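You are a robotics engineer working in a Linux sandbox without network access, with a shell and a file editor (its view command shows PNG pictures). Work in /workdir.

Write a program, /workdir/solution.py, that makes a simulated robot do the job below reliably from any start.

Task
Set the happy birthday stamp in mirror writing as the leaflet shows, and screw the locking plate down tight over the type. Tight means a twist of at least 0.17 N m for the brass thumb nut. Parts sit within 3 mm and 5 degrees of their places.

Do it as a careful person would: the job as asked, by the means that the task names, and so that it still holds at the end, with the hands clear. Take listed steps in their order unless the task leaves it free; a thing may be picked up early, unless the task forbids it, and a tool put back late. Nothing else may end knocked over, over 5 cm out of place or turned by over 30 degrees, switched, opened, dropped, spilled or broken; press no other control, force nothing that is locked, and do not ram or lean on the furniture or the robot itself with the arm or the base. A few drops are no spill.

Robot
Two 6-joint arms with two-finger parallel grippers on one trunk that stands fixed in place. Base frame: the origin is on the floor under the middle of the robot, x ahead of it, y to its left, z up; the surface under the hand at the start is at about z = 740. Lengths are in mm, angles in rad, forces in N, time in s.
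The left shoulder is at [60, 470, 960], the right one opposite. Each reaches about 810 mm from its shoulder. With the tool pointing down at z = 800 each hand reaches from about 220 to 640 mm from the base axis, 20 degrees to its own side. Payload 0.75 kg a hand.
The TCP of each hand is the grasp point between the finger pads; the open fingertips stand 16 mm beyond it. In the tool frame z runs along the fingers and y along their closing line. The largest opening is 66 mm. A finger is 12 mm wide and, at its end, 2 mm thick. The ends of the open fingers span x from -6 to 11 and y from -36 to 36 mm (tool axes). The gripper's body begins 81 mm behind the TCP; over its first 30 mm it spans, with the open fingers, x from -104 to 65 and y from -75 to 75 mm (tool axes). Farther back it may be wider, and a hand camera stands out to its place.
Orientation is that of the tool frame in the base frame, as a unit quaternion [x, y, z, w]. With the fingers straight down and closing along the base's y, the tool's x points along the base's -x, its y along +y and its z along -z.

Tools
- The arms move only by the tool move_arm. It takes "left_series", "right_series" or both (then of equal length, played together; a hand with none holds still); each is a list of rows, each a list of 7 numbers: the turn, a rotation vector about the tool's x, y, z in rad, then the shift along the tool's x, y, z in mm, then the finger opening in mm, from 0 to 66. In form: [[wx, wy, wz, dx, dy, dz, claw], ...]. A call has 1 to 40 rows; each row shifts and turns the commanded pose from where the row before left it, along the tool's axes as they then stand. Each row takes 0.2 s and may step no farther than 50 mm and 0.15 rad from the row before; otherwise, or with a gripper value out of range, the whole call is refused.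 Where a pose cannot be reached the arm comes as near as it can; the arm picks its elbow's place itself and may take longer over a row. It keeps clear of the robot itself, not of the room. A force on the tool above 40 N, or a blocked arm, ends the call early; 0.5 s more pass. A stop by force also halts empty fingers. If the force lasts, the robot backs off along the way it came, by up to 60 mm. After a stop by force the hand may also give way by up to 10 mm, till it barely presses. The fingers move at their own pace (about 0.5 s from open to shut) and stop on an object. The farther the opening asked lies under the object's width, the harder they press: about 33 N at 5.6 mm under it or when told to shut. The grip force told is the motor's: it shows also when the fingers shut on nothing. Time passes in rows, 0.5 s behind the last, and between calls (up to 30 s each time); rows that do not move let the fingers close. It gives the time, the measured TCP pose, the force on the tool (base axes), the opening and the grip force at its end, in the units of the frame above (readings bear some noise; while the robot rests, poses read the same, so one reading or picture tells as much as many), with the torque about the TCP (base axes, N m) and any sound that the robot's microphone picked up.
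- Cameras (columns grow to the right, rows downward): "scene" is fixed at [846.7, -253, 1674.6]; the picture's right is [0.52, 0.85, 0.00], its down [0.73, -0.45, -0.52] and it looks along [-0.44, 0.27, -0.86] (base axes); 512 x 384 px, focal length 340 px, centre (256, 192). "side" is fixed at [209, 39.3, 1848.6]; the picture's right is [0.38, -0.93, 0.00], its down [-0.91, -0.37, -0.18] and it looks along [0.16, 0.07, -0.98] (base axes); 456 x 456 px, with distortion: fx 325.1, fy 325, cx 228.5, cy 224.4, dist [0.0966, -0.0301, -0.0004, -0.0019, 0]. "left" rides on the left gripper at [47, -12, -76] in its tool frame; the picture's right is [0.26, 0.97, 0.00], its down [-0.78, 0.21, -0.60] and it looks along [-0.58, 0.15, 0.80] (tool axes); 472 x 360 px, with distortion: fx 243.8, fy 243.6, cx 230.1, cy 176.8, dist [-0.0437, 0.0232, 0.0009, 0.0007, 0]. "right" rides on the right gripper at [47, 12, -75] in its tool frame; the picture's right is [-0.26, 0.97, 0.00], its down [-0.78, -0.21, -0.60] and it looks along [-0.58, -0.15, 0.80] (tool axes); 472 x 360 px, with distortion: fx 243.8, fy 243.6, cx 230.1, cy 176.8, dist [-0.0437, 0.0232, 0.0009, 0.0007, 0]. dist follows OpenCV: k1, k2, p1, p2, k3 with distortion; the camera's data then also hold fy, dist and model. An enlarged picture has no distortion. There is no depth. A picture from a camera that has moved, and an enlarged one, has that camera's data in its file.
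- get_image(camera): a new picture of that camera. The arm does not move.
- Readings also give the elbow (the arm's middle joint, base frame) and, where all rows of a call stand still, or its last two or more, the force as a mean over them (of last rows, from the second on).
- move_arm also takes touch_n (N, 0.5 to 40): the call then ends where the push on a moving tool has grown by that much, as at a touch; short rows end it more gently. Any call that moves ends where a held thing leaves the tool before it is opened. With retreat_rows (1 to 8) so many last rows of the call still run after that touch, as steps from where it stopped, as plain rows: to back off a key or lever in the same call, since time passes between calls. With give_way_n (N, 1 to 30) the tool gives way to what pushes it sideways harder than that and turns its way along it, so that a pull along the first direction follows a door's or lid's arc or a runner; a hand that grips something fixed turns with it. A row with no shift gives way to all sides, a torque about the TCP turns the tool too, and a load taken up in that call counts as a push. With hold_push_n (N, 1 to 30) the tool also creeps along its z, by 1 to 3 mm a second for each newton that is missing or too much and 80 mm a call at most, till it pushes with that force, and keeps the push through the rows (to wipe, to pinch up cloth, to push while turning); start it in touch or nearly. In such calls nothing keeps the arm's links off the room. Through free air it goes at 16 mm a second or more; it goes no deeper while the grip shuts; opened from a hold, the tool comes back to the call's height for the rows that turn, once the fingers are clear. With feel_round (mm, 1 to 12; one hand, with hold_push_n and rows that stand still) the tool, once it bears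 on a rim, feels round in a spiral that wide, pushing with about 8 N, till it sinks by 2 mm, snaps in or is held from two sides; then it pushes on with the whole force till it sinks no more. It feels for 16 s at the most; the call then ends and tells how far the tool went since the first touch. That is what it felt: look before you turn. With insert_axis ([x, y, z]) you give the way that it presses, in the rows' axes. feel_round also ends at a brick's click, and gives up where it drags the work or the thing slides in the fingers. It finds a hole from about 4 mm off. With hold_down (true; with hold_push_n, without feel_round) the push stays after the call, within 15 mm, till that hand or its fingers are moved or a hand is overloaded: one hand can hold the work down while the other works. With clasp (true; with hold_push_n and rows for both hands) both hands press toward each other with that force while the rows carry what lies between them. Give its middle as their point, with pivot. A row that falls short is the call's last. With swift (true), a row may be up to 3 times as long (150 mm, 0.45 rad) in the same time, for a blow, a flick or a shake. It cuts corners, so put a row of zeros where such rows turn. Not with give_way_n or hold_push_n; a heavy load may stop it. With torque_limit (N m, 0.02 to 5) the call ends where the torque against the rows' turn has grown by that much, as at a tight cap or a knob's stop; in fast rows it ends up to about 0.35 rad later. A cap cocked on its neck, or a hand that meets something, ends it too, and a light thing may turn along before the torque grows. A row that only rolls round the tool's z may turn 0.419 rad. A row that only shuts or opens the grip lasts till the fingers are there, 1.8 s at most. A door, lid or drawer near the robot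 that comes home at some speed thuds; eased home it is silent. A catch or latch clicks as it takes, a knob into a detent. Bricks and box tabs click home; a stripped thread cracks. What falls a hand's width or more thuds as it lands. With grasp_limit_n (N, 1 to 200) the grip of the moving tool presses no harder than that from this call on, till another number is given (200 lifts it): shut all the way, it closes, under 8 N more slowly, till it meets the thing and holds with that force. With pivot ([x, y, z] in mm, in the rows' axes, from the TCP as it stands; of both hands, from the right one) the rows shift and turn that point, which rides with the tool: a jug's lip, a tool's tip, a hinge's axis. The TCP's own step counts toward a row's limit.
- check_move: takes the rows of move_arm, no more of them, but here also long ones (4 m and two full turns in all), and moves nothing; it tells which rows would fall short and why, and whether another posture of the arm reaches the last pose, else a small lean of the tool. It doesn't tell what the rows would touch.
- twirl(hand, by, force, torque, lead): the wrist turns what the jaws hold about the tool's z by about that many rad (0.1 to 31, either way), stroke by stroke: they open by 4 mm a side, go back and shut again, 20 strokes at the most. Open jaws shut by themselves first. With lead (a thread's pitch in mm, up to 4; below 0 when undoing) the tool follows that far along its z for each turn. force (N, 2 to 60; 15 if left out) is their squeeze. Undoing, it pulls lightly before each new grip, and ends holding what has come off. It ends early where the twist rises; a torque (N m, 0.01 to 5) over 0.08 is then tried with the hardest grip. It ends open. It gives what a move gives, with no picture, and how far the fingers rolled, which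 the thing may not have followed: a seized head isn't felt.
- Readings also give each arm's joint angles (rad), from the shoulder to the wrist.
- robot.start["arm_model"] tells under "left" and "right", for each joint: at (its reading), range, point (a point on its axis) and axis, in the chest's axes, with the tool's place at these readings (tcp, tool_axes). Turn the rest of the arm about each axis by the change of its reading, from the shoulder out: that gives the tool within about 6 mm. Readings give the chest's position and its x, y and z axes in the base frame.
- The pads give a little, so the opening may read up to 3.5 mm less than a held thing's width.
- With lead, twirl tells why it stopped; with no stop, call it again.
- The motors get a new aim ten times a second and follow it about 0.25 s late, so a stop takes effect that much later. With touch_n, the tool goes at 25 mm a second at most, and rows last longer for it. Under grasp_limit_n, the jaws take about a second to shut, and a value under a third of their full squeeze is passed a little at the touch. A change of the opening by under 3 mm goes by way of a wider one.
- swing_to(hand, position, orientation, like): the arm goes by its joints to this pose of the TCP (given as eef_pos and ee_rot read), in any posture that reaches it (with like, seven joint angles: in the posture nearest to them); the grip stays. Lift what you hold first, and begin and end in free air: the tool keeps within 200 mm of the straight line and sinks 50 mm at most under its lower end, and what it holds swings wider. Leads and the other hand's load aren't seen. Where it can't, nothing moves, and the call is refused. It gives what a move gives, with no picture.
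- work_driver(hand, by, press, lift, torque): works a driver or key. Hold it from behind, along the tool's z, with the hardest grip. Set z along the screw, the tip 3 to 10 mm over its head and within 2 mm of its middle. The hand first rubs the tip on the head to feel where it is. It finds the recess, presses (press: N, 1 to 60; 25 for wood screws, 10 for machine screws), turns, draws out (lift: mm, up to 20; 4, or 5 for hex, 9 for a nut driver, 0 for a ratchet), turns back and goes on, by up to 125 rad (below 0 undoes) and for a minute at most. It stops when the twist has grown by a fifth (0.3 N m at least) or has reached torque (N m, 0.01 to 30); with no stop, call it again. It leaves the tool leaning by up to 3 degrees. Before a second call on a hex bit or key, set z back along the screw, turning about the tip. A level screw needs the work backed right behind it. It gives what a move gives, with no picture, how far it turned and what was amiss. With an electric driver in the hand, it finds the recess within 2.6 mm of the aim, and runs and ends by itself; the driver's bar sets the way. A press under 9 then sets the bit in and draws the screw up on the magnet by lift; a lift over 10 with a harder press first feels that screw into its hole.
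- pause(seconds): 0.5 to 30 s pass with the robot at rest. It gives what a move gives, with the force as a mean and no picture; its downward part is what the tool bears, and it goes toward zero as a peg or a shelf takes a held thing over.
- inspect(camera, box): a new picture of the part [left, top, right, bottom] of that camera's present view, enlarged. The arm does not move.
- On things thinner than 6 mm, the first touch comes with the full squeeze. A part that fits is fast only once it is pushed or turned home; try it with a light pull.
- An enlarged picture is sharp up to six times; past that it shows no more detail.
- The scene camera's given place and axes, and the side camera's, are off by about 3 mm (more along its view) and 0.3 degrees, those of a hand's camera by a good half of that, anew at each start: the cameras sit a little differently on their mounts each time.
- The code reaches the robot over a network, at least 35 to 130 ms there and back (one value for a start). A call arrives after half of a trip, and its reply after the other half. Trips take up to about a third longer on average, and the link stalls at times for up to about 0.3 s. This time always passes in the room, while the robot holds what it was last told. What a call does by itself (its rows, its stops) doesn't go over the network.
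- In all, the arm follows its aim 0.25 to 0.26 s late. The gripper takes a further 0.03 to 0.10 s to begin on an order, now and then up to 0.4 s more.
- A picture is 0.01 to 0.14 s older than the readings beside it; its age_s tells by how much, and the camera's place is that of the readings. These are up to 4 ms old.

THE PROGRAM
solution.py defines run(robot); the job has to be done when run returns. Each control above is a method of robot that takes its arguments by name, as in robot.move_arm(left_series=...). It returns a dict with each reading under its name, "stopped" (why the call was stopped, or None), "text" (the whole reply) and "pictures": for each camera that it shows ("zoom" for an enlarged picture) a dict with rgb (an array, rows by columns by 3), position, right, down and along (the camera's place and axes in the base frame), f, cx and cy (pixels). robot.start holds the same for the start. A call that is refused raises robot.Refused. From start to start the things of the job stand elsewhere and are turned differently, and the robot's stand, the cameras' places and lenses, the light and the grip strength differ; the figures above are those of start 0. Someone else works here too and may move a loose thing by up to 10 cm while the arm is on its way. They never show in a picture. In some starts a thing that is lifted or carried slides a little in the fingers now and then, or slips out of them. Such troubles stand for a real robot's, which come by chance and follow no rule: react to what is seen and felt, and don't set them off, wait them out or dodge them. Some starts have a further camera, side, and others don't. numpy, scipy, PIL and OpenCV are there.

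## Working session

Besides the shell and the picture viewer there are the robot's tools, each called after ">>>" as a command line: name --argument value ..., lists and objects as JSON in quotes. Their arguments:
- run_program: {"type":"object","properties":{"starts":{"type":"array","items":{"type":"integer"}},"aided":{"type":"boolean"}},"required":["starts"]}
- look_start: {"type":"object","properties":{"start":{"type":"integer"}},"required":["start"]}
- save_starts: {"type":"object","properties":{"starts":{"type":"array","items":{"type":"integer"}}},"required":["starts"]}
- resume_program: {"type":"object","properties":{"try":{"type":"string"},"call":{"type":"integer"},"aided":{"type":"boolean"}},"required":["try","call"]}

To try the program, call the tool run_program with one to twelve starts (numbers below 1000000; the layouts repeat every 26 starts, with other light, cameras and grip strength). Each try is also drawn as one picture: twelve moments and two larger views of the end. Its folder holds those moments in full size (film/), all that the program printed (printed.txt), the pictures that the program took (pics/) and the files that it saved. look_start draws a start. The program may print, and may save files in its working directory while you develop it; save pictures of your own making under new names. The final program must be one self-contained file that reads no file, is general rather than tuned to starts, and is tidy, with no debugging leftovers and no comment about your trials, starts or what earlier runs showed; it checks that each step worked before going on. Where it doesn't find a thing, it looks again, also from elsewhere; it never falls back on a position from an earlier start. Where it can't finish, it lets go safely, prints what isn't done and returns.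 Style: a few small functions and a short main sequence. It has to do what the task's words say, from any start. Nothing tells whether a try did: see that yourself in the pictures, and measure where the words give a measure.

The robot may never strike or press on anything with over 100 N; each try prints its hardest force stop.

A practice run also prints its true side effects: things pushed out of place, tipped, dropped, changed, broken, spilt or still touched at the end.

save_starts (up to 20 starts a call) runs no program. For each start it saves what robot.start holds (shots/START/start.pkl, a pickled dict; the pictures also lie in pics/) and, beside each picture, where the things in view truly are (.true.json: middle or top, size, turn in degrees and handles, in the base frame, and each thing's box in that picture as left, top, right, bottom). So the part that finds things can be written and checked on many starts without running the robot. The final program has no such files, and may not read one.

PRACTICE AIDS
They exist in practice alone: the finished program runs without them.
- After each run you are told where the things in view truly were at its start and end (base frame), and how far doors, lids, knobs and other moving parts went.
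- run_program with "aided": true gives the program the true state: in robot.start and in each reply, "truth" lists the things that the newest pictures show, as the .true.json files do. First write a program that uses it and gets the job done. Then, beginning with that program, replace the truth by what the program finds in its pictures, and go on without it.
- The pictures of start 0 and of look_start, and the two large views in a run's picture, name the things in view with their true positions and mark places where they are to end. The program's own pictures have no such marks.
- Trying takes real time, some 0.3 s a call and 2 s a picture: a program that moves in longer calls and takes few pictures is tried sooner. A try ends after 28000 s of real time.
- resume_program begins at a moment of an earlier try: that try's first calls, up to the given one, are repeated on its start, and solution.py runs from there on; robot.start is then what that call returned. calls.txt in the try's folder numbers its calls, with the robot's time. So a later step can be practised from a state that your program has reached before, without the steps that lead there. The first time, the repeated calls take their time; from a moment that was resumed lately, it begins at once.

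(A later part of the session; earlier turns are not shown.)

```bash
cd /workdir && cat lg.sh && cat src/i_skills.py
```

```text
#!/bin/sh
# compact log: lg.sh 029_start0
grep -v "settle\|CHECK" runs/$1/log.txt | sed -E 's/ +/ /g; s/np.float32//; s/(\.[0-9])[0-9]+/\1/g; s/\[ /[/g' | awk '
{ i=index($0,"] "); head=substr($0,1,i); rest=substr($0,i+2);
  if (rest ~ /^held/) { split(rest,a," "); pend=" held " a[2]; if (a[2]<0.5 || rest ~ /\[[^]]*[ \[]-?[2-9][0-9]*\.[0-9]/) pend=" " rest; if (ph!="") print ph; ph=head pend; next }
  if (rest ~ /^holder/) { split(rest,a," "); p=" h " a[2]; if (a[2]<0.4 || rest ~ /\[-?[3-9]\.|\[[^ ]* -?[3-9]\.|\[-?[1-9][0-9]\.|\[[^ ]* -?[1-9][0-9]\./) p=" " rest; if (ph=="") ph=head; ph=ph p; next }
  if (ph!="" && (rest ~ /^load/ || rest ~ /^nut/)) { print ph " " rest; ph=""; next }
  if (ph!="") { print ph; ph="" }
  print }' | cut -c1-170


# ---------------------------------------------------------------- taking and putting

def refit(shape, view, pose, reach, spread):
    """A thing up to `reach` mm from where it is expected: how well it is seen, and its pose."""
    scale = view.focal / norm(pose[:3, 3] - view.pose[:3, 3])
    found = [fit(shape, view, start, spread) for start in [pose] + search(shape, view, [pose], 4 * round(reach * scale / 4), 4, 1)]
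    return best(found if shape is PLATE else [(likeness(shape, view, pose), pose) for _, pose in found])


def settle(arm, pose, claw=None):
    """Moves the tool straight to a pose and takes out what is left sideways with the wrist."""
    for _ in range(2):
        arm.line(pose, claw)
        tip = apply(arm.pose, 12 * Z)
        miss = apply(pose, 12 * Z) - tip
        say("  settle", miss)
        if abs(miss[2]) < 2:
            break
    if norm(miss[:2]) > 1.3:
        arm.play([arm.aim + arm.trim(tip, miss)])


def check_load(bench, view, loose=False):
    """Measures how the load sits in the fingers, more freely if it may sit `loose`; False if it is gone."""
    arm, load = bench.load
    if arm.gap < 8:
        say("  GONE", arm.gap)
        bench.load, bench.lost = None, (bench.lost + arm.pose[:3, 3]) * [0.5, 0.5, 0] + BOARD * Z
        return False
    bench.lost = arm.pose[:3, 3]
    pose, axes, pivot = arm.pose @ load.pose, arm.pose[:3, :3], arm.pose @ shift(2, 0, 12)
    if load.shape is TYPE:
        view.hide(apply(pose, corners_of([(-9, -8, 8), (9, 8, 34)])), False)

    def rated(score, seen):
        sure, name, _ = read_glyph(view, seen, [load.name]) if load.name in STROKES else (0, None, None)
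        return score * (min(1, sure / 0.62) if name else 1), seen

    spread = (2, 1, 2, 0.012, 0.015, 0.012) if loose else (0.4, 0.3, 0.4, 0.006, 0.012, 0.006)
    score, seen = rated(*fit(load.shape, view, pose, spread, axes=axes))
    if score < 0.45 or loose:
        angles = np.arange(-24, 25, 1.5 if load.shape is PLATE else 4) if score < 0.45 else [0]
        poses = [pivot @ spin(Y * angle) @ inv(pivot) @ pose for angle in rad(angles)]
        poses = search(load.shape, view, poses, 32, 4, 4)
        other = best(rated(*fit(load.shape, view, p, (3, 3, 3, 0.012, 0.04, 0.012), axes=axes)) for p in poses)
        if other[0] > max(score + 0.1 * (not loose), 0.5) and abs((other[1] - pose)[:3, 3] @ axes[:, 1]) < 3:
            score, seen = other
    say("  held", score, deg(inv(pose) @ seen), arm.gap)
    if score > 0.4:
        load.pose = inv(arm.pose) @ seen
    return True


def look_again(bench, arm, thing, pose):
    """Checks from close by that a thing is at a pose, and enters it as it is seen. False if it is not there."""
    view = bench.look_at(arm, apply(pose, thing.shape.middle), 1 if thing.shape is PLATE else 1.5)
    score, seen = refit(thing.shape, view, pose, 12, (8, 8, 6, 0.04, 0.04, 0.1))
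    note("hover", view, [(thing.shape, seen)], score)
    say("  hover", score, deg(inv(pose) @ seen))
    bench.things = [other for other in bench.things if other is not thing]
    there = score > (0.23 if leans(pose) else 0.35)
    if there:
        thing.score = 0
        bench.update(thing, view, score, seen)
    elif thing.shape is PLATE:
        thing.pose = bench.locate(PLATE, pose, "plate")
    else:
        bench.observe(view)
        return False
    bench.things.append(thing)
    return there


def free_neighbour(bench, thing):
    """The type or nut that stands close beside a thing, if there is one; one in the holder counts as loose from now on."""
    seated = {Thing(TYPE, bench.holder @ part.pose, part.name): part for part in bench.placed if part.shape is TYPE}
    others = [t for t in [*bench.things, *seated] if t is not thing and t.shape is not PLATE and norm(t.middle() - thing.middle()) < 38]
    other = min(others, key=lambda t: norm(t.middle() - thing.middle()), default=None)
    if other in seated:
        bench.place([part for part in bench.placed if part is not seated[other]])
        bench.things.append(other)
    return other


def pick(bench, thing, goals, may_clear=True):
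    """Takes a thing, or what is in its way. Gives where it is to go and whether that is a goal; None if the hand stays empty."""
    for _ in range(4):
        cost, arm, tool, k, destination, final = plan(bench, thing, goals)
        say("plan", thing.name, thing.middle().round(), arm.name, cost, final, "tilt", np.degrees(np.arccos(-tool[2, 2])), k)
        cramp = strain(bench, bench.relief(thing), tool[None], GRASPS[thing.shape].widths[[k]], 10).min() if cost > 35 else 0
        other = cramp > 35 and may_clear and thing.shape is not PLATE and free_neighbour(bench, thing)
        if other:
            return pick(bench, other, [], False)
        if cramp > 110 or not np.isfinite(cost):
            bench.things.remove(thing)
            return None
        bench.travel(arm, backed(tool), 66)
        before, name = thing.pose, thing.name
        if not look_again(bench, arm, thing, before) or thing.name != name:
            return None
        change = untwist(inv(before) @ thing.pose)
        tool = thing.pose @ inv(before) @ tool
        if norm(change[:3]) < 10 and norm(change[3:]) < 0.12 and arm.solve(tool, 0) is not None:
            break
    grasps, lying, bench.origin = GRASPS[thing.shape], thing.pose, thing.pose
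    width, grasp = grasps.widths[k], grasps.poses[k]
    if thing.shape is PLATE:
        settle(arm, shift(0, 0, 10) @ tool)
    settle(arm, tool, opening(width, 9.5))
    arm.grip(0)
    if abs(arm.gap + 1 - width) > 2.5:
        say("  missed", arm.gap)
        bench.failures.append(tool)
        arm.grip(opening(width, 9.5))
        arm.line(backed(arm.pose))
        bench.things.remove(thing)
        return None
    held, grip = inv(arm.pose) @ lying, apply(grasp, (2, 0, 10))
    turn = rot(np.cross(held[:3, :3] @ grasp[:3, 1], Y)) @ held[:3, :3]
    thing.pose, bench.load = frame(turn, apply(held, grip) * [1, 0, 1]) @ shift(*-grip), (arm, thing)
    if thing.shape is not PLATE or final:
        arm.line(shift(0, 0, PLATE_HOVER if thing.shape is PLATE else HOVER) @ arm.pose)
        view = bench.look_at(arm, apply(arm.pose, 16 * Z), 1 if thing.shape is PLATE else 2)
        kept = check_load(bench, view, True)
        note("lifted", view, [(thing.shape, arm.pose @ thing.pose)])
        if not kept:
            thing.pose = lying
            return None
    bench.things.remove(thing)
    return destination, final


def let_go(arm, play):
    """Opens the fingers by `play` a side and draws the hand back."""
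    arm.grip(min(66, arm.gap + 2 * play + 1.2))
    arm.line(backed(arm.pose))


def put_down(bench, pose):
    """Sets the load down, or slides the plate on its battens, and looks how it lies."""
    arm, load = bench.load
    pose, settled = (pose, pose) if load.shape is PLATE else resting_place(bench, pose)
    if load.shape is not PLATE or norm((arm.pose @ load.pose - pose)[:3, 3]) > 60:
        bench.travel(arm, shift(0, 0, HOVER) @ pose @ inv(load.pose))
        if not check_load(bench, bench.look_at(arm, apply(arm.pose, 16 * Z), 2)):
            return
        if load.shape is not PLATE:
            pose, settled = resting_place(bench, settled)
            if norm((arm.pose @ load.pose - pose)[:2, 3]) > 20:
                bench.travel(arm, shift(0, 0, HOVER) @ pose @ inv(load.pose))
    arm.line(shift(0, 0, 1.5 if load.shape is PLATE else -3) @ pose @ inv(load.pose), pace=12)
    say("  put", deg(inv(pose) @ arm.pose @ load.pose))
    load.pose, bench.load, bench.lost = settled, None, settled[:3, 3]
    let_go(arm, 8)
    arm.grip(66)
    look_again(bench, arm, load, settled)


# ---------------------------------------------------------------- fitting parts to the holder

def track_holder(bench, view, point, anew=False, turn=1.5):
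    """Measures the holder, which may have shifted, or turned about a point by some degrees. False if it is not seen.

    `anew` means that it has been out of sight, so that it may be far off.
    """
    stamp, old, lift = bench.stamp, bench.holder, 1.5 if anew else 0.7
    poses = [shift(*point) @ spin(Z * angle) @ shift(*-point) @ old for angle in rad(np.arange(-turn, turn + 0.1, 1.5))]
    poses = [old] + glide(stamp, view, poses, 8, 8, 1, 4) + (glide(stamp, view, [old], 105, 12, 1.5, 3) if anew else [])
    found = [fit(stamp, view, pose, (2, 2, lift, 0.008, 0.008, 0.02), (4, 3, 2, 2)) for pose in poses]

    def moved(pose):
        return apply(pose @ inv(old), point) - point

    score, holder = max(found, key=lambda f: evidence(stamp, view, f[1]) - min(0.6 * norm(moved(f[1])), 8) - (moved(f[1])[2] / lift) ** 2)
    say("  holder", score, deg(inv(old) @ holder))
    if score < 0.35 or norm(moved(holder)) > 11:
        return False
    bench.holder = level(holder, holder[2, 3])
    return True


def relocate(bench):
    bench.holder = level(bench.locate(bench.stamp, bench.holder, "holder"), BOARD)


def view_holder(bench, x, slant=0):
    """Measures the holder afresh in a picture from above of the place `x` along it, and gives that picture."""
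    for _ in range(3):
        point = apply(bench.holder, (x, 0, 30))
        view = bench.view_from_above(point, 190, 1.5, heading(bench.holder) % np.pi - np.pi / 2, slant)
        if view:
            view.blocks = []
            seen = track_holder(bench, view, point, True, 6)
            view.blocks = [(bench.holder, bench.stamp.boxes)]
            note("above", view, [(bench.stamp, bench.holder)])
            if seen:
                return view
        relocate(bench)
    raise GaveUp("the holder is not to be seen")


def sight(bench, goal, zoom, anew=False):
    """Takes a picture and gives the load's pose relative to its goal, or None if the load or the holder is gone."""
    arm, load = bench.load
    view = bench.look_at(arm, apply(arm.pose, 30 * Z), zoom)
    if not check_load(bench, view, anew):
        return None
    pose, view.blocks = arm.pose @ load.pose, []
    view.cover(load.shape, pose, 0.8)
    seen = track_holder(bench, view, pose[:3, 3], anew)
    say("   load", deg(inv(bench.holder @ goal) @ pose))
    note("sight", view, [(load.shape, pose), (bench.stamp, bench.holder)], 0, arm.name, arm.joints, arm.aim, goal)
    return untwist(inv(bench.holder @ goal) @ pose) if seen else None


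def over(bench, goal, height, aside=0):
    """The tool's pose that holds the load above its goal."""
    return bench.holder @ shift(aside, 0, height) @ goal @ inv(bench.load[1].pose)


def arrive(bench, goal, height, zoom, aside=0):
    """Brings the load above its goal and gives its offset from it; looks for the holder if that has been moved."""
    arm = bench.load[0]
    for _ in range(3):
        bench.travel(arm, over(bench, goal, height, aside))
        offset = sight(bench, goal, zoom, True)
        if offset is not None or not bench.load:
            return offset
        relocate(bench)
    return None


def press_in(bench, goal, offset, entry, depth, radius, sway=0.0):
    """Lowers the load, now at `offset` from its goal, to the height `entry` and works it `depth` down from there."""
    arm, load = bench.load
    foot = (arm.pose @ load.pose)[:3, 3]
    arm.wiggle_down(foot, apply(bench.holder @ goal, entry * Z) - foot, -offset[5] * (load.shape is not NUT), depth, radius, sway)


def insert(bench, goal):
    """Lowers the held type into its pocket, steering by the hand's camera. True if it is in."""
    arm, entry, pressed, inside = bench.load[0], RIM - FLOOR, 0, 0
    aside = 3 * np.sign([goal[0, 3] - t.pose[0, 3] for t in bench.placed if norm(t.pose[:3, 3] - goal[:3, 3]) < 20]).sum()
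    offset = arrive(bench, goal, HOVER + 2, 1.2, aside)
    for _ in range(12):
        if offset is None:
            return False
        if offset[2] < 3.5 and norm(offset[:2]) < 2.2:
            if offset[2] < 1.8 or inside:
                return True
            press_in(bench, goal, offset, offset[2], 4, 1.2)
            inside += 1
        elif offset[2] > entry + 7 or norm(offset[:2]) > 4.5 or pressed % 2:
            if offset[2] < entry + 3:
                arm.line(over(bench, goal, entry + 14, aside / 2))
            arm.line(over(bench, goal, entry + 3.5, aside / 3))
            pressed += pressed % 2
        else:
            press_in(bench, goal, offset, entry, 5, 2.4 + 0.2 * pressed, 0.004 * pressed)
            pressed += 1
        offset = sight(bench, goal, 1.6)
    return False


def line_up(bench, goal, height):
    """Steers the load by the wrist till the shoulder alone would sink it to `height` over its goal. Gives its offset."""
    arm, load = bench.load
    for k in range(8):
        offset = sight(bench, goal, 1.1)
        if offset is None:
            return None
        foot = (arm.pose @ load.pose)[:3, 3]
        miss = apply(bench.holder @ goal, height * Z) - foot
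        change = arm.trim(foot, miss, -offset[5], -miss[2]) * [0, 0, 0, 1, 1, 1]
        step = arm.rates(foot) @ change
        say("  line", step[:3] @ bench.holder[:3, :3], step[5] * 1000)
        if (abs(np.r_[step[:3] @ bench.holder[:3, :2], step[5]]) < np.array([0.9, 0.5, 0.006]) * (1 + k / 6)).all():
            break
        arm.nudge(change)
    return offset


def lay_plate(bench, goal):
    """Lowers the held plate over the types and studs; lifts it and begins anew where it sticks. True if it is down."""
    arm, load = bench.load
    offset, gate = arrive(bench, goal, PLATE_HOVER, 1.1), TYPE_TOP - 2 - goal[2, 3]
    for _ in range(6):
        if offset is None:
            return False
        lowering = np.eye(6)[1] / -arm.rates((arm.pose @ load.pose)[:3, 3])[2, 1]
        arm.follow([arm.solutions(over(bench, goal, gate)[None])[0][0] - 10 * lowering], pace=15)
        arm.nudge(np.zeros(6))
        offset = line_up(bench, goal, gate)
        if offset is None:
            return False
        ease, stuck = arm.aim - arm.joints, 0
        arm.nudge(lowering * (offset[2] - gate + 2), 5)
        offset = sight(bench, goal, 1.1)
        while offset is not None and offset[2] > 2.5 and stuck < (3 if norm(offset[:2]) < 3.5 else 1):
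            height, through = offset[2], offset[2] + goal[2, 3] < STUD_TOP - 4
            press_in(bench, goal, offset, height, height + 2 if through else 6, 1.3 + 0.4 * stuck, 0.006 + 0.002 * stuck)
            arm.relax(ease)
            offset = sight(bench, goal, 1.1)
            stuck = stuck + 1 if offset is not None and offset[2] > height - 2 else 0
        if offset is None or offset[2] < 4.5:
            return offset is not None
        arm.line(shift(0, 0, gate + 22 - offset[2]) @ arm.pose)
        offset = sight(bench, goal, 1.1, True)
    return False


def start_nut(bench, goal):
    """Puts the held nut on a stud. True if it has slipped over the stud's end."""
    arm, pressed = bench.load[0], 0
    offset = arrive(bench, goal, 25, 1.3)
    for _ in range(12):
        if offset is None:
            return False
        if offset[2] < -3.5 and norm(offset[:2]) < 4.5:
            return True
        if offset[2] > 7 or norm(offset[:2]) > 4 or pressed % 2:
            if offset[2] < 3:
                arm.line(shift(0, 0, 14) @ arm.pose)
            arm.line(over(bench, goal, 4))
            pressed += pressed % 2
        else:
            press_in(bench, goal, offset, 0, 5, 1.8 + 0.2 * pressed)
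            pressed += 1
        offset = sight(bench, goal, 1.3)
    return False


# ---------------------------------------------------------------- screwing

def see_nut(bench, arm, x, height):
    """Looks at the nut on the stud at `x`, expected at a height. Gives its pose, or None if it is not there."""
    stud = bench.holder @ shift(x, 0, height)
    view = arm.look(stud[:3, 3], 1.2)
    score, nut = refit(NUT, view, stud, 9, (3, 3, 3, 0.02, 0.02, 0.01))
    view.cover(NUT, nut, 1)
    tracked = track_holder(bench, view, stud[:3, 3], turn=9)
    note("nut", view, [(NUT, nut), (bench.stamp, bench.holder)], score)
    say("  nut", score, deg(inv(bench.holder) @ nut), deg(inv(arm.pose) @ nut)[:3])
    if score < 0.3 or tracked and norm((nut - bench.holder @ shift(x, 0, 0))[:2, 3]) > 7:
        return None
    return nut


def centre_on_nut(bench, arm, x, height):
    """Brings the open fingers round the nut, just clear of the plate. Gives the nut's height, or None if it is not seen."""
    for _ in range(4):
        nut = see_nut(bench, arm, x, height)
        if nut is not None:
            height, tip = np.clip((inv(bench.holder) @ nut)[2, 3], NUT_SEAT, STUD_TOP), apply(arm.pose, 12 * Z)
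            miss = apply(nut, 7 * Z) - tip
            if norm(miss[:2]) < 4 and -3 < miss[2] < 1.8 + np.clip(height - NUT_SEAT - 1.5, 0, 3):
                arm.nudge(arm.trim(tip, miss * (norm(miss[:2]) > 1.2), 0, -miss[2] * (miss[2] < -1.5)))
                return height
        point = apply(bench.holder, (x, 0, height + 7)) if nut is None else tip + miss
        tool = frame(rot(np.cross(arm.pose[:3, 2], -Z)) @ arm.pose[:3, :3], point) @ shift(0, 0, -12)
        arm.line(shift(0, 0, 18) @ arm.pose, 46)
        arm.line(shift(0, 0, 18) @ tool)
        if nut is not None:
            settle(arm, tool, 40)
    return None


def run_down(bench, arm, x):
    """Spins the nut down its stud, nearly a turn at a stroke, until it meets the plate. False if there is no nut."""
    height, met = STUD_TOP - 7, 0
    arm.roll(2.75, 0.4, 0, torque_limit=0.08)
    for _ in range(20):
        arm.roll(-2.75, 0.4, 40)
        height = centre_on_nut(bench, arm, x, height)
        if height is None:
            return False
        stopped = arm.roll(2.75, 0.4 if height > NUT_SEAT + 3 else 0.145, 0, torque_limit=0.07)["stopped"]
        met = met + 1 if stopped else 0
        say("  stroke", arm.rolled(), arm.gap, arm.torque)
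        if met and height < NUT_SEAT + 1.5 * met:
            return True
    raise GaveUp("a nut does not run down its stud")


def grip_stud(bench, arm, x, upright):
    """Takes hold of a stud or the nut on it; if `upright`, with the tool vertical and its slim side toward the other stud."""
    pose, grasps = shift(x, 0, NUT_SEAT + (0.8 if upright else 2)), GRASPS[NUT]
    for _ in range(3):
        costs, tools = rate(bench, bench.relief(), NUT, bench.holder @ pose, 8)
        costs = costs[bench.arms.index(arm)] + (10 * grasps.final + 100 * np.sign(x) * grasps.poses[:, 0, 0] if upright else 0)
        k = np.argmin(costs)
        if not np.isfinite(costs[k]):
            raise GaveUp("a stud is out of reach")
        bench.fly(arm, backed(tools[k]), 66)
        if track_holder(bench, arm.look(apply(bench.holder, pose[:3, 3]), 1.1), tools[k][:3, 3], True, 6):
            settle(arm, bench.holder @ pose @ grasps.poses[k], 42)
            arm.grip(0)
            say("  stud", arm.name, arm.gap, arm.rolled(), k)
            if arm.gap > (20 if upright else 3):
                return
            let_go(arm, 20)
        elif not any(other.gap < 30 for other in bench.arms):
            relocate(bench)
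    raise GaveUp("a stud could not be gripped")


def tighten(bench, arm, x, start):
    """Turns a nut on, from a fresh grip at each stroke, until its twist stops the hand. True if it gave no more."""
    for stroke in range(14):
        arm.roll(start, 0.4, 40)
        if centre_on_nut(bench, arm, x, NUT_SEAT) is None:
            raise GaveUp("a nut is not to be seen on its stud")
        arm.grip(0)
        begin, gap = arm.rolled(), arm.gap
        reply = arm.roll(start + STROKE, 0.1, 0, torque_limit=TWIST)
        say("  twist", arm.name, stroke, gap, arm.gap, arm.rolled() - begin, reply[arm.name + "_wrist_torque"][2], bool(reply["stopped"]))
        if reply["stopped"]:
            return stroke == 0 and gap > 20 and arm.rolled() - begin < 0.45
    return False
```

```bash
cd /workdir && cat src/j_main.py src/c_things.py
```

```text
# ---------------------------------------------------------------- the job

def get_bearings(bench):
    """Finds holder, plate, board and leaflet, and calibrates both arms."""
    robot, arms, middle = bench.robot, bench.arms, np.array([490.0, 20, BOARD])
    for arm in arms:
        arm.resync()
        arm.go_home()
    for _ in range(3):
        close, wide = fixed_views(robot, middle, 480), fixed_views(robot, middle + 130 * X, 900)
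        holder = seek(arms, close, "holder", HOLDER, middle - 30 * X, np.arange(0, 360, 2.5), 160)
        plate = seek(arms, close, "plate", PLATE, middle + (95, 0, 8), np.arange(0, 180, 2.5), 160)
        board = level(seek(arms, wide, "board", WORK_BOARD, middle, np.arange(-12, 13), 140), BOARD)
        leaflet = seek(arms, wide, "leaflet", LEAFLET, apply(board, 200 * X), np.arange(-25, 26), 90, spin(-Y * rad(60)))
        bench.holder = calibrate(arms, level(holder, BOARD))
        if bench.holder is not None:
            error = shift(*(bench.holder - holder)[:2, 3], 0)
            bench.board, bench.battens, bench.leaflet = error @ board, error @ level(plate, BOARD + 8), error @ leaflet
            bench.things, bench.lost = [Thing(PLATE, bench.battens, "plate")], bench.holder[:3, 3]
            say("cal", deg(bench.holder), STATE["resid"].std(0), len(STATE["resid"]))
            return
    raise GaveUp("the hands do not see the holder clearly")


def survey(bench):
    """Looks over the whole table for types and nuts."""
    for point in bench.tiles():
        bench.visit(point)
    bench.clear_doubts()
    say("survey", len(bench.things), *[f"{t.name}{t.middle().round().astype(int).tolist()}{np.degrees(np.arccos(t.pose[2, 2])):.0f}" for t in bench.things])


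def find(bench, name, goal):
    """The loose part of that name, else a type that is unread or misread; but first whatever lies on the holder or is missing."""
    def candidates():
        names, wanted = [t.name for t in bench.things + bench.placed], sum(LEAFLET_STEPS, [])
        return ([t for t in bench.things if t.shape is not PLATE and bench.ground(t.middle()) > BOARD]
                or [t for t in bench.things if t.name == name]
                or [t for t in bench.things if t.shape is TYPE and name in STROKES and names.count(t.name) > wanted.count(t.name)])

    if name == "plate" and not any(thing.shape is PLATE for thing in bench.things):
        bench.things.append(Thing(PLATE, bench.locate(PLATE, frame(bench.battens[:3, :3], bench.lost), name), name))
    bench.look_round(lambda: bench.count() >= bench.known and candidates())
    bench.known = bench.count()
    if not candidates():
        raise GaveUp(f"no {name} is to be seen")
    shoulder = min((arm.shoulder for arm in bench.arms), key=lambda shoulder: norm(shoulder - goal))
    return min(candidates(), key=lambda t: norm(t.middle() - shoulder) + 1000 * (t.name not in (name, None)) * (t.tries + t.pose[2, 2]))


def fetch(bench, name, goals):
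    """Gets a part into a hand that can bring it to one of the goals (in the holder's frame). Gives that goal."""
    for _ in range(18):
        thing = find(bench, name, apply(bench.holder, goals[0][:3, 3]))
        bench.lost, thing.tries = thing.middle(), thing.tries + 1
        move = pick(bench, thing, [bench.holder @ goal for goal in goals if thing.name == name])
        if move and move[1]:
            return inv(bench.holder) @ move[0]
        if move:
            put_down(bench, move[0])
    raise GaveUp(f"the {name} could not be taken")


def set_aside(bench):
    """Lifts the load off the holder and puts it down on a free place."""
    arm, load = bench.load
    arm.line(shift(0, 0, HOVER) @ arm.pose)
    upright = standing(load.shape, rot(Z * heading(arm.pose @ load.pose)), free_spots(bench, bench.relief())[0])
    put_down(bench, bench.origin if load.shape is PLATE else upright)


def sits(bench, view, part):
    """Whether a picture shows a part in its place in the holder."""
    place = bench.holder @ part.pose
    score, seen = refit(part.shape, view, place, 3, (3, 3, 3, 0.03, 0.03, 0.03))
    sure, name, turned = read_glyph(view, seen) if part.shape is TYPE else (0, None, seen)
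    offset = untwist(inv(place) @ (turned if sure > 0.62 else seen))
    say("SET", part.name, score, deg(inv(place) @ seen), sure, name)
    clear = name == part.name if sure > 0.62 else score > (0.5 if part.shape is PLATE else 0.35)
    return clear and norm(offset[:3]) < 3.3 and norm(offset[3:]) < 0.08


def is_seated(bench, arm, part):
    """Checks that a part which the hand has just let go of is in its place; looks from farther off if in doubt."""
    point = apply(bench.holder, part.middle())
    view = arm.look(point, 1.2)
    view.blocks = [(bench.holder @ part.pose, part.shape.boxes)]
    track_holder(bench, view, point)
    view.blocks = [(bench.holder, bench.stamp.boxes)]
    note("set", view, [(part.shape, bench.holder @ part.pose)])
    return sits(bench, view, part) or sits(bench, view_holder(bench, part.pose[0, 3]), part)


def mount(bench, name, goals, lower, seat):
    """Brings a part over one of its goals and `lower`s it there. True if it ends in its place, at the height `seat`."""
    checkpoint(bench)
    goal = fetch(bench, name, goals)
    arm, load = bench.load
    if lower(bench, goal):
        part, bench.load = Thing(load.shape, shift(*goal[:2, 3], seat), name), None
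        let_go(arm, 5.5)
        if is_seated(bench, arm, part):
            bench.place(bench.placed + [part])
            return True
    elif bench.load:
        set_aside(bench)
    return False


def turned(pose, count):
    return [pose @ spin(Z * 2 * np.pi * k / count) for k in range(count)]


def proofread(bench):
    """Strikes off the types that do not stand in their pockets. True if there are none."""
    doubtful = [part for part in bench.placed if part.shape is TYPE]
    for slant, x in itertools.product((0, 20), (-36, 36)):
        near = [part for part in doubtful if abs(part.pose[0, 3] - x) < 40]
        if near:
            view = view_holder(bench, x, slant)
            doubtful = [part for part in doubtful if part not in near or not sits(bench, view, part)]
    bench.place([part for part in bench.placed if part not in doubtful])
    bench.lost = apply(bench.holder, doubtful[0].middle()) if doubtful else bench.lost
    return not doubtful


def set_types(bench):
    """Fills the pockets in the leaflet's order, each step from the middle outward, until all types stand right."""
    pockets = iter(POCKETS)
    order = [pair for step in LEAFLET_STEPS for pair in sorted(zip(step, pockets), key=lambda pair: abs(pair[1][0]))]
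    for _ in range(40):
        empty = [(name, pocket) for name, pocket in order if all(norm(part.pose[:2, 3] - pocket) > 1 for part in bench.placed)]
        if empty:
            name, pocket = empty[0]
            seated = mount(bench, name, turned(shift(*pocket, FLOOR), 2 if name in SYMMETRIC else 1), insert, FLOOR)
            if not seated and bench.ground(bench.lost) > BOARD:
                proofread(bench)
        elif proofread(bench):
            return
    raise GaveUp("not all types stand in their pockets")


def studs(bench):
    """Each arm with the stud on its side."""
    return list(zip(bench.arms, sorted(STUDS, key=lambda x: apply(bench.holder, x * X)[1])))


def draw_near(bench):
    """Slides each end of the holder toward the robot until the hand on that side can stand upright over its stud."""
    for arm, x in studs(bench) * 3:
        span = (apply(bench.holder, x * X) - arm.shoulder)[:2]
        if norm(span) > 586:
            bench.park(arm)
            grip_stud(bench, arm, x, False)
            arm.line(shift(np.sqrt(578 ** 2 - span[1] ** 2) - span[0], 0, 0) @ arm.pose, pace=8)
            pivot = bench.holder @ shift(-x, 0, 0)
            stud = apply(inv(pivot) @ arm.pose, 12 * Z)
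            bench.holder = pivot @ spin(Z * np.arctan(stud[1] / stud[0])) @ shift(x, 0, 0)
            let_go(arm, 15)
            stud = apply(bench.holder, x * X)
            if not track_holder(bench, arm.look(stud, 1.1), stud, True, 6):
                relocate(bench)


def has_nut(bench, x):
    view = view_holder(bench, x)
    view.blocks, stud = [], bench.holder @ shift(x, 0, NUT_SEAT + 5)
    score, nut = refit(NUT, view, stud, 5, (3, 3, 5, 0.02, 0.02, 0.01))
    say("has nut", score, deg(inv(stud) @ nut))
    return score > 0.35 and norm((nut - stud)[:2, 3]) < 5


def screw_on(bench, x):
    """Gets a nut onto the stud at `x` and runs it down to the plate."""
    for attempt in range(6):
        draw_near(bench)
        checkpoint(bench)
        if attempt and has_nut(bench, x):
            arm = next(arm for arm, stud in studs(bench) if stud == x)
            bench.park(arm)
            grip_stud(bench, arm, x, True)
        elif start_nut(bench, fetch(bench, "nut", turned(shift(x, 0, STUD_TOP), 12))):
            arm, bench.load = bench.load[0], None
        else:
            if bench.load:
                set_aside(bench)
            continue
        done = run_down(bench, arm, x)
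        let_go(arm, 5.5)
        if done:
            return bench.place(bench.placed + [Thing(NUT, shift(x, 0, NUT_SEAT), "nut")])
    raise GaveUp("a nut would not go onto its stud")


def cover(bench):
    """Lays the plate over the types, which are checked again whenever it had to be put back."""
    for _ in range(5):
        draw_near(bench)
        if mount(bench, "plate", turned(shift(0, 0, PLATE_SEAT + 3.5), 2), lay_plate, PLATE_SEAT):
            return
        if any(thing.shape is PLATE and bench.ground(thing.middle()) <= BOARD for thing in bench.things):
            set_types(bench)
    raise GaveUp("the plate would not go over the types")


def lock(bench):
    """Tightens the nuts by turns, each while the other hand holds the other, until neither gives any more."""
    draw_near(bench)
    checkpoint(bench)
    for arm, x in studs(bench):
        grip_stud(bench, arm, x, True)
    starts, firm = {arm: np.clip(arm.rolled() - STROKE / 2, -2.8, 2.8 - STROKE) for arm in bench.arms}, 0
    for arm, x in studs(bench) * 8:
        firm = firm + 1 if tighten(bench, arm, x, starts[arm]) else 0
        if firm == 4:
            probe(bench, starts)
            return
    raise GaveUp("the nuts are not sure to be tight")


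def withdraw(bench):
    """Puts down what is held, opens the hands and takes them away from the work."""
    with contextlib.suppress(GaveUp):
        if bench.load:
            set_aside(bench)
    busy = [arm for arm in bench.arms if not arm.parked]
    for arm in busy:
        arm.grip(min(66, arm.gap + 18))
    for arm in busy:
        arm.line(backed(arm.pose))
    bench.park()


# ---------------------------------------------------------------- the things

TABLE, BOARD = 740, 749
FLOOR, RIM, PLATE_SEAT, NUT_SEAT, STUD_TOP, TYPE_TOP = 12, 17, 19, 23, 38, 45.5        # heights in the holder
TWIST, STROKE = 0.22, 1.3        # N m that a tight nut has to withstand, and rad that it is turned at a time
LEAFLET_STEPS = [["leaf", "flower", "H", "A", "P"], ["P", "Y", "flower", "leaf"], ["B", "I", "R", "T"], ["H", "D", "A", "Y"]]
POCKETS = [((n - 1) * 8.4 - i * 16.8, y) for n, y in ((9, 16.8), (8, -16.8)) for i in range(n)]
STUDS = (112, -112)
STROKES = {
    "P": [[(4, -5), (4, 5), (-1.5, 5), (-3.5, 3.7), (-3.5, 0.7), (-1.5, -0.5), (4, -0.5)]],
    "Y": [[(-4, 5), (0, -0.2), (4, 5)], [(0, -0.2), (0, -5)]],
    "B": [[(-1.5, 0.3), (-4, -1.3), (-4, -3.4), (-2, -5), (4, -5), (4, 5), (-1.5, 5), (-3.2, 3.6), (-3.2, 1.5), (-1.5, 0.3),
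           (4, 0.3)]],
    "I": [[(-2.6, 5), (2.6, 5)], [(0, 5), (0, -5)], [(-2.6, -5), (2.6, -5)]],
    "H": [[(-4, -5), (-4, 5)], [(4, -5), (4, 5)], [(-4, 0), (4, 0)]],
    "A": [[(-4.1, -5), (0, 5), (4.1, -5)], [(-2.7, -2), (2.7, -2)]],
    "R": [[(4, -5), (4, 5), (-1.5, 5), (-3.5, 3.7), (-3.5, 0.8), (-1.5, -0.4), (4, -0.4)], [(-0.3, -0.5), (-4, -5)]],
    "T": [[(-4, 5), (4, 5)], [(0, 5), (0, -5)]],
    "D": [[(4, -5), (4, 5), (-0.5, 5), (-4, 2.3), (-4, -2.3), (-0.5, -5), (4, -5)]],
    "leaf": [[(x * (1 - y * y / 25), y) for y in range(-5, 6)] for x in (-2.6, -1.2, 1.2, 2.6)],
    "flower": [[(x, y)] + [(x + u, y + v) for u, v, _ in circle(1, 0)] for x, y, _ in circle(3.5, 0, n=12)[1::2] + [(0, 0, 0)]]}
INKS = {"flower": (0.5, -1, 0.4), "leaf": (-1, 0.7, -0.1)}        # how their colours stand out, in log RGB
SYMMETRIC = ("H", "I", "leaf", "flower")

TYPE_BOXES = np.array([[(-6.9, -10.85, 0), (6.9, 10.85, 5.9)], [(-6.9, -7.4, 5.9), (6.9, 7.4, 29.6)],
                       [(-6.1, -6.6, 29.6), (6.1, 6.6, 31.6)]])
TYPE_LINES = box_lines(TYPE_BOXES[1]) + rectangle(-6.1, 6.1, -6.6, 6.6, 31.6)
TYPE = Shape(box_lines(TYPE_BOXES[0]) + TYPE_LINES, TYPE_BOXES, 1.5)
NUT_PARTS = [(6.8, 0, 4), (12, 4, 14)]        # hub and disc: radius, bottom, top
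NUT = Shape([line for radius, z in [(3.9, 0), (6.8, 0), (12, 4), (12, 14), (3.9, 14)] for line in loop(circle(radius, z, n=int(3.4 * radius)))]
            + [line for radius, low, high in NUT_PARTS for line in zip(circle(radius, low, n=24), circle(radius, high, n=24))],
            [[(-x, -y, low), (x, y, high)] for radius, low, high in NUT_PARTS for x, y, _ in circle(radius, 0, n=24)[1:6]], 2.5, is_round=True)
PLATE_TOP = (rectangle(-126, 126, -29, 29, 4) + rectangle(-76, 76, -29, 29, 4)[1::2]
             + [((-76, y, 4), (76, y, 4)) for y in (-24.9, -8.7, 8.7, 24.9)])
PLATE_BOXES = np.array([[(-126, -29, 0), (-76.2, 29, 4)], [(76.2, -29, 0), (126, 29, 4)], [(-126, -8.7, 0), (126, 8.7, 4)],
                        [(-126, 24.9, 0), (126, 29, 4)], [(-126, -29, 0), (126, -24.9, 4)]])
PLATE = Shape(PLATE_TOP + rectangle(-126, 126, -29, 29, 0) + [line for x in STUDS for line in loop(circle(3.9, 4, x, 8))],
              PLATE_BOXES, (5, 3, 3))
WORK_BOARD = Shape(rectangle(-160, 160, -340, 340, 0), [[(-160, -340, -9), (160, 340, 0)]], 8)
LEAFLET = Shape(rectangle(0, 297, -210, 210, 0) + rectangle(197, 229, 73, 194, 0) + rectangle(27, 60, -195, -73, 0)
                + rectangle(104, 140, 83, 200, 0), [[(0, -210, -3), (297, 210, 0)]], 6)


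def stamp_with(parts):
    """The holder with the parts that are in it. The few edges across its length are marked more densely."""
    lines = rectangle(-127, 127, -34.6, 34.6, RIM)[1:]
    boxes = [[(-127, -34.6, 0), (127, 34.6, RIM)]] + [[(x - 3, -3, RIM), (x + 3, 3, STUD_TOP)] for x in STUDS]
    stripe, free = rectangle(-99.2, 99.2, -34, -29.8, RIM + 0.5), set(POCKETS)
    for part in parts:
        place = part.pose[:3, 3]
        boxes += list(part.shape.boxes + place)
        free = {pocket for pocket in free if norm(place[:2] - pocket) > 1}
        lines += [line + place for line in (PLATE_TOP if part.shape is PLATE else TYPE_LINES)]
    signed = [(b, a) for y in (16.8, -16.8) for a, b in rectangle(-127, 127, y - 11.6, y + 11.6, RIM)[::2]]
    signed += [(b, a) for x, y in sorted(free) for a, b in rectangle(x - 7.65, x + 7.65, y - 11.6, y + 11.6, RIM)[1::2]]
    return Shape(lines, boxes, (7, 3, 6), signed + stripe + stripe[1::2] * 4)


HOLDER = stamp_with([])
```

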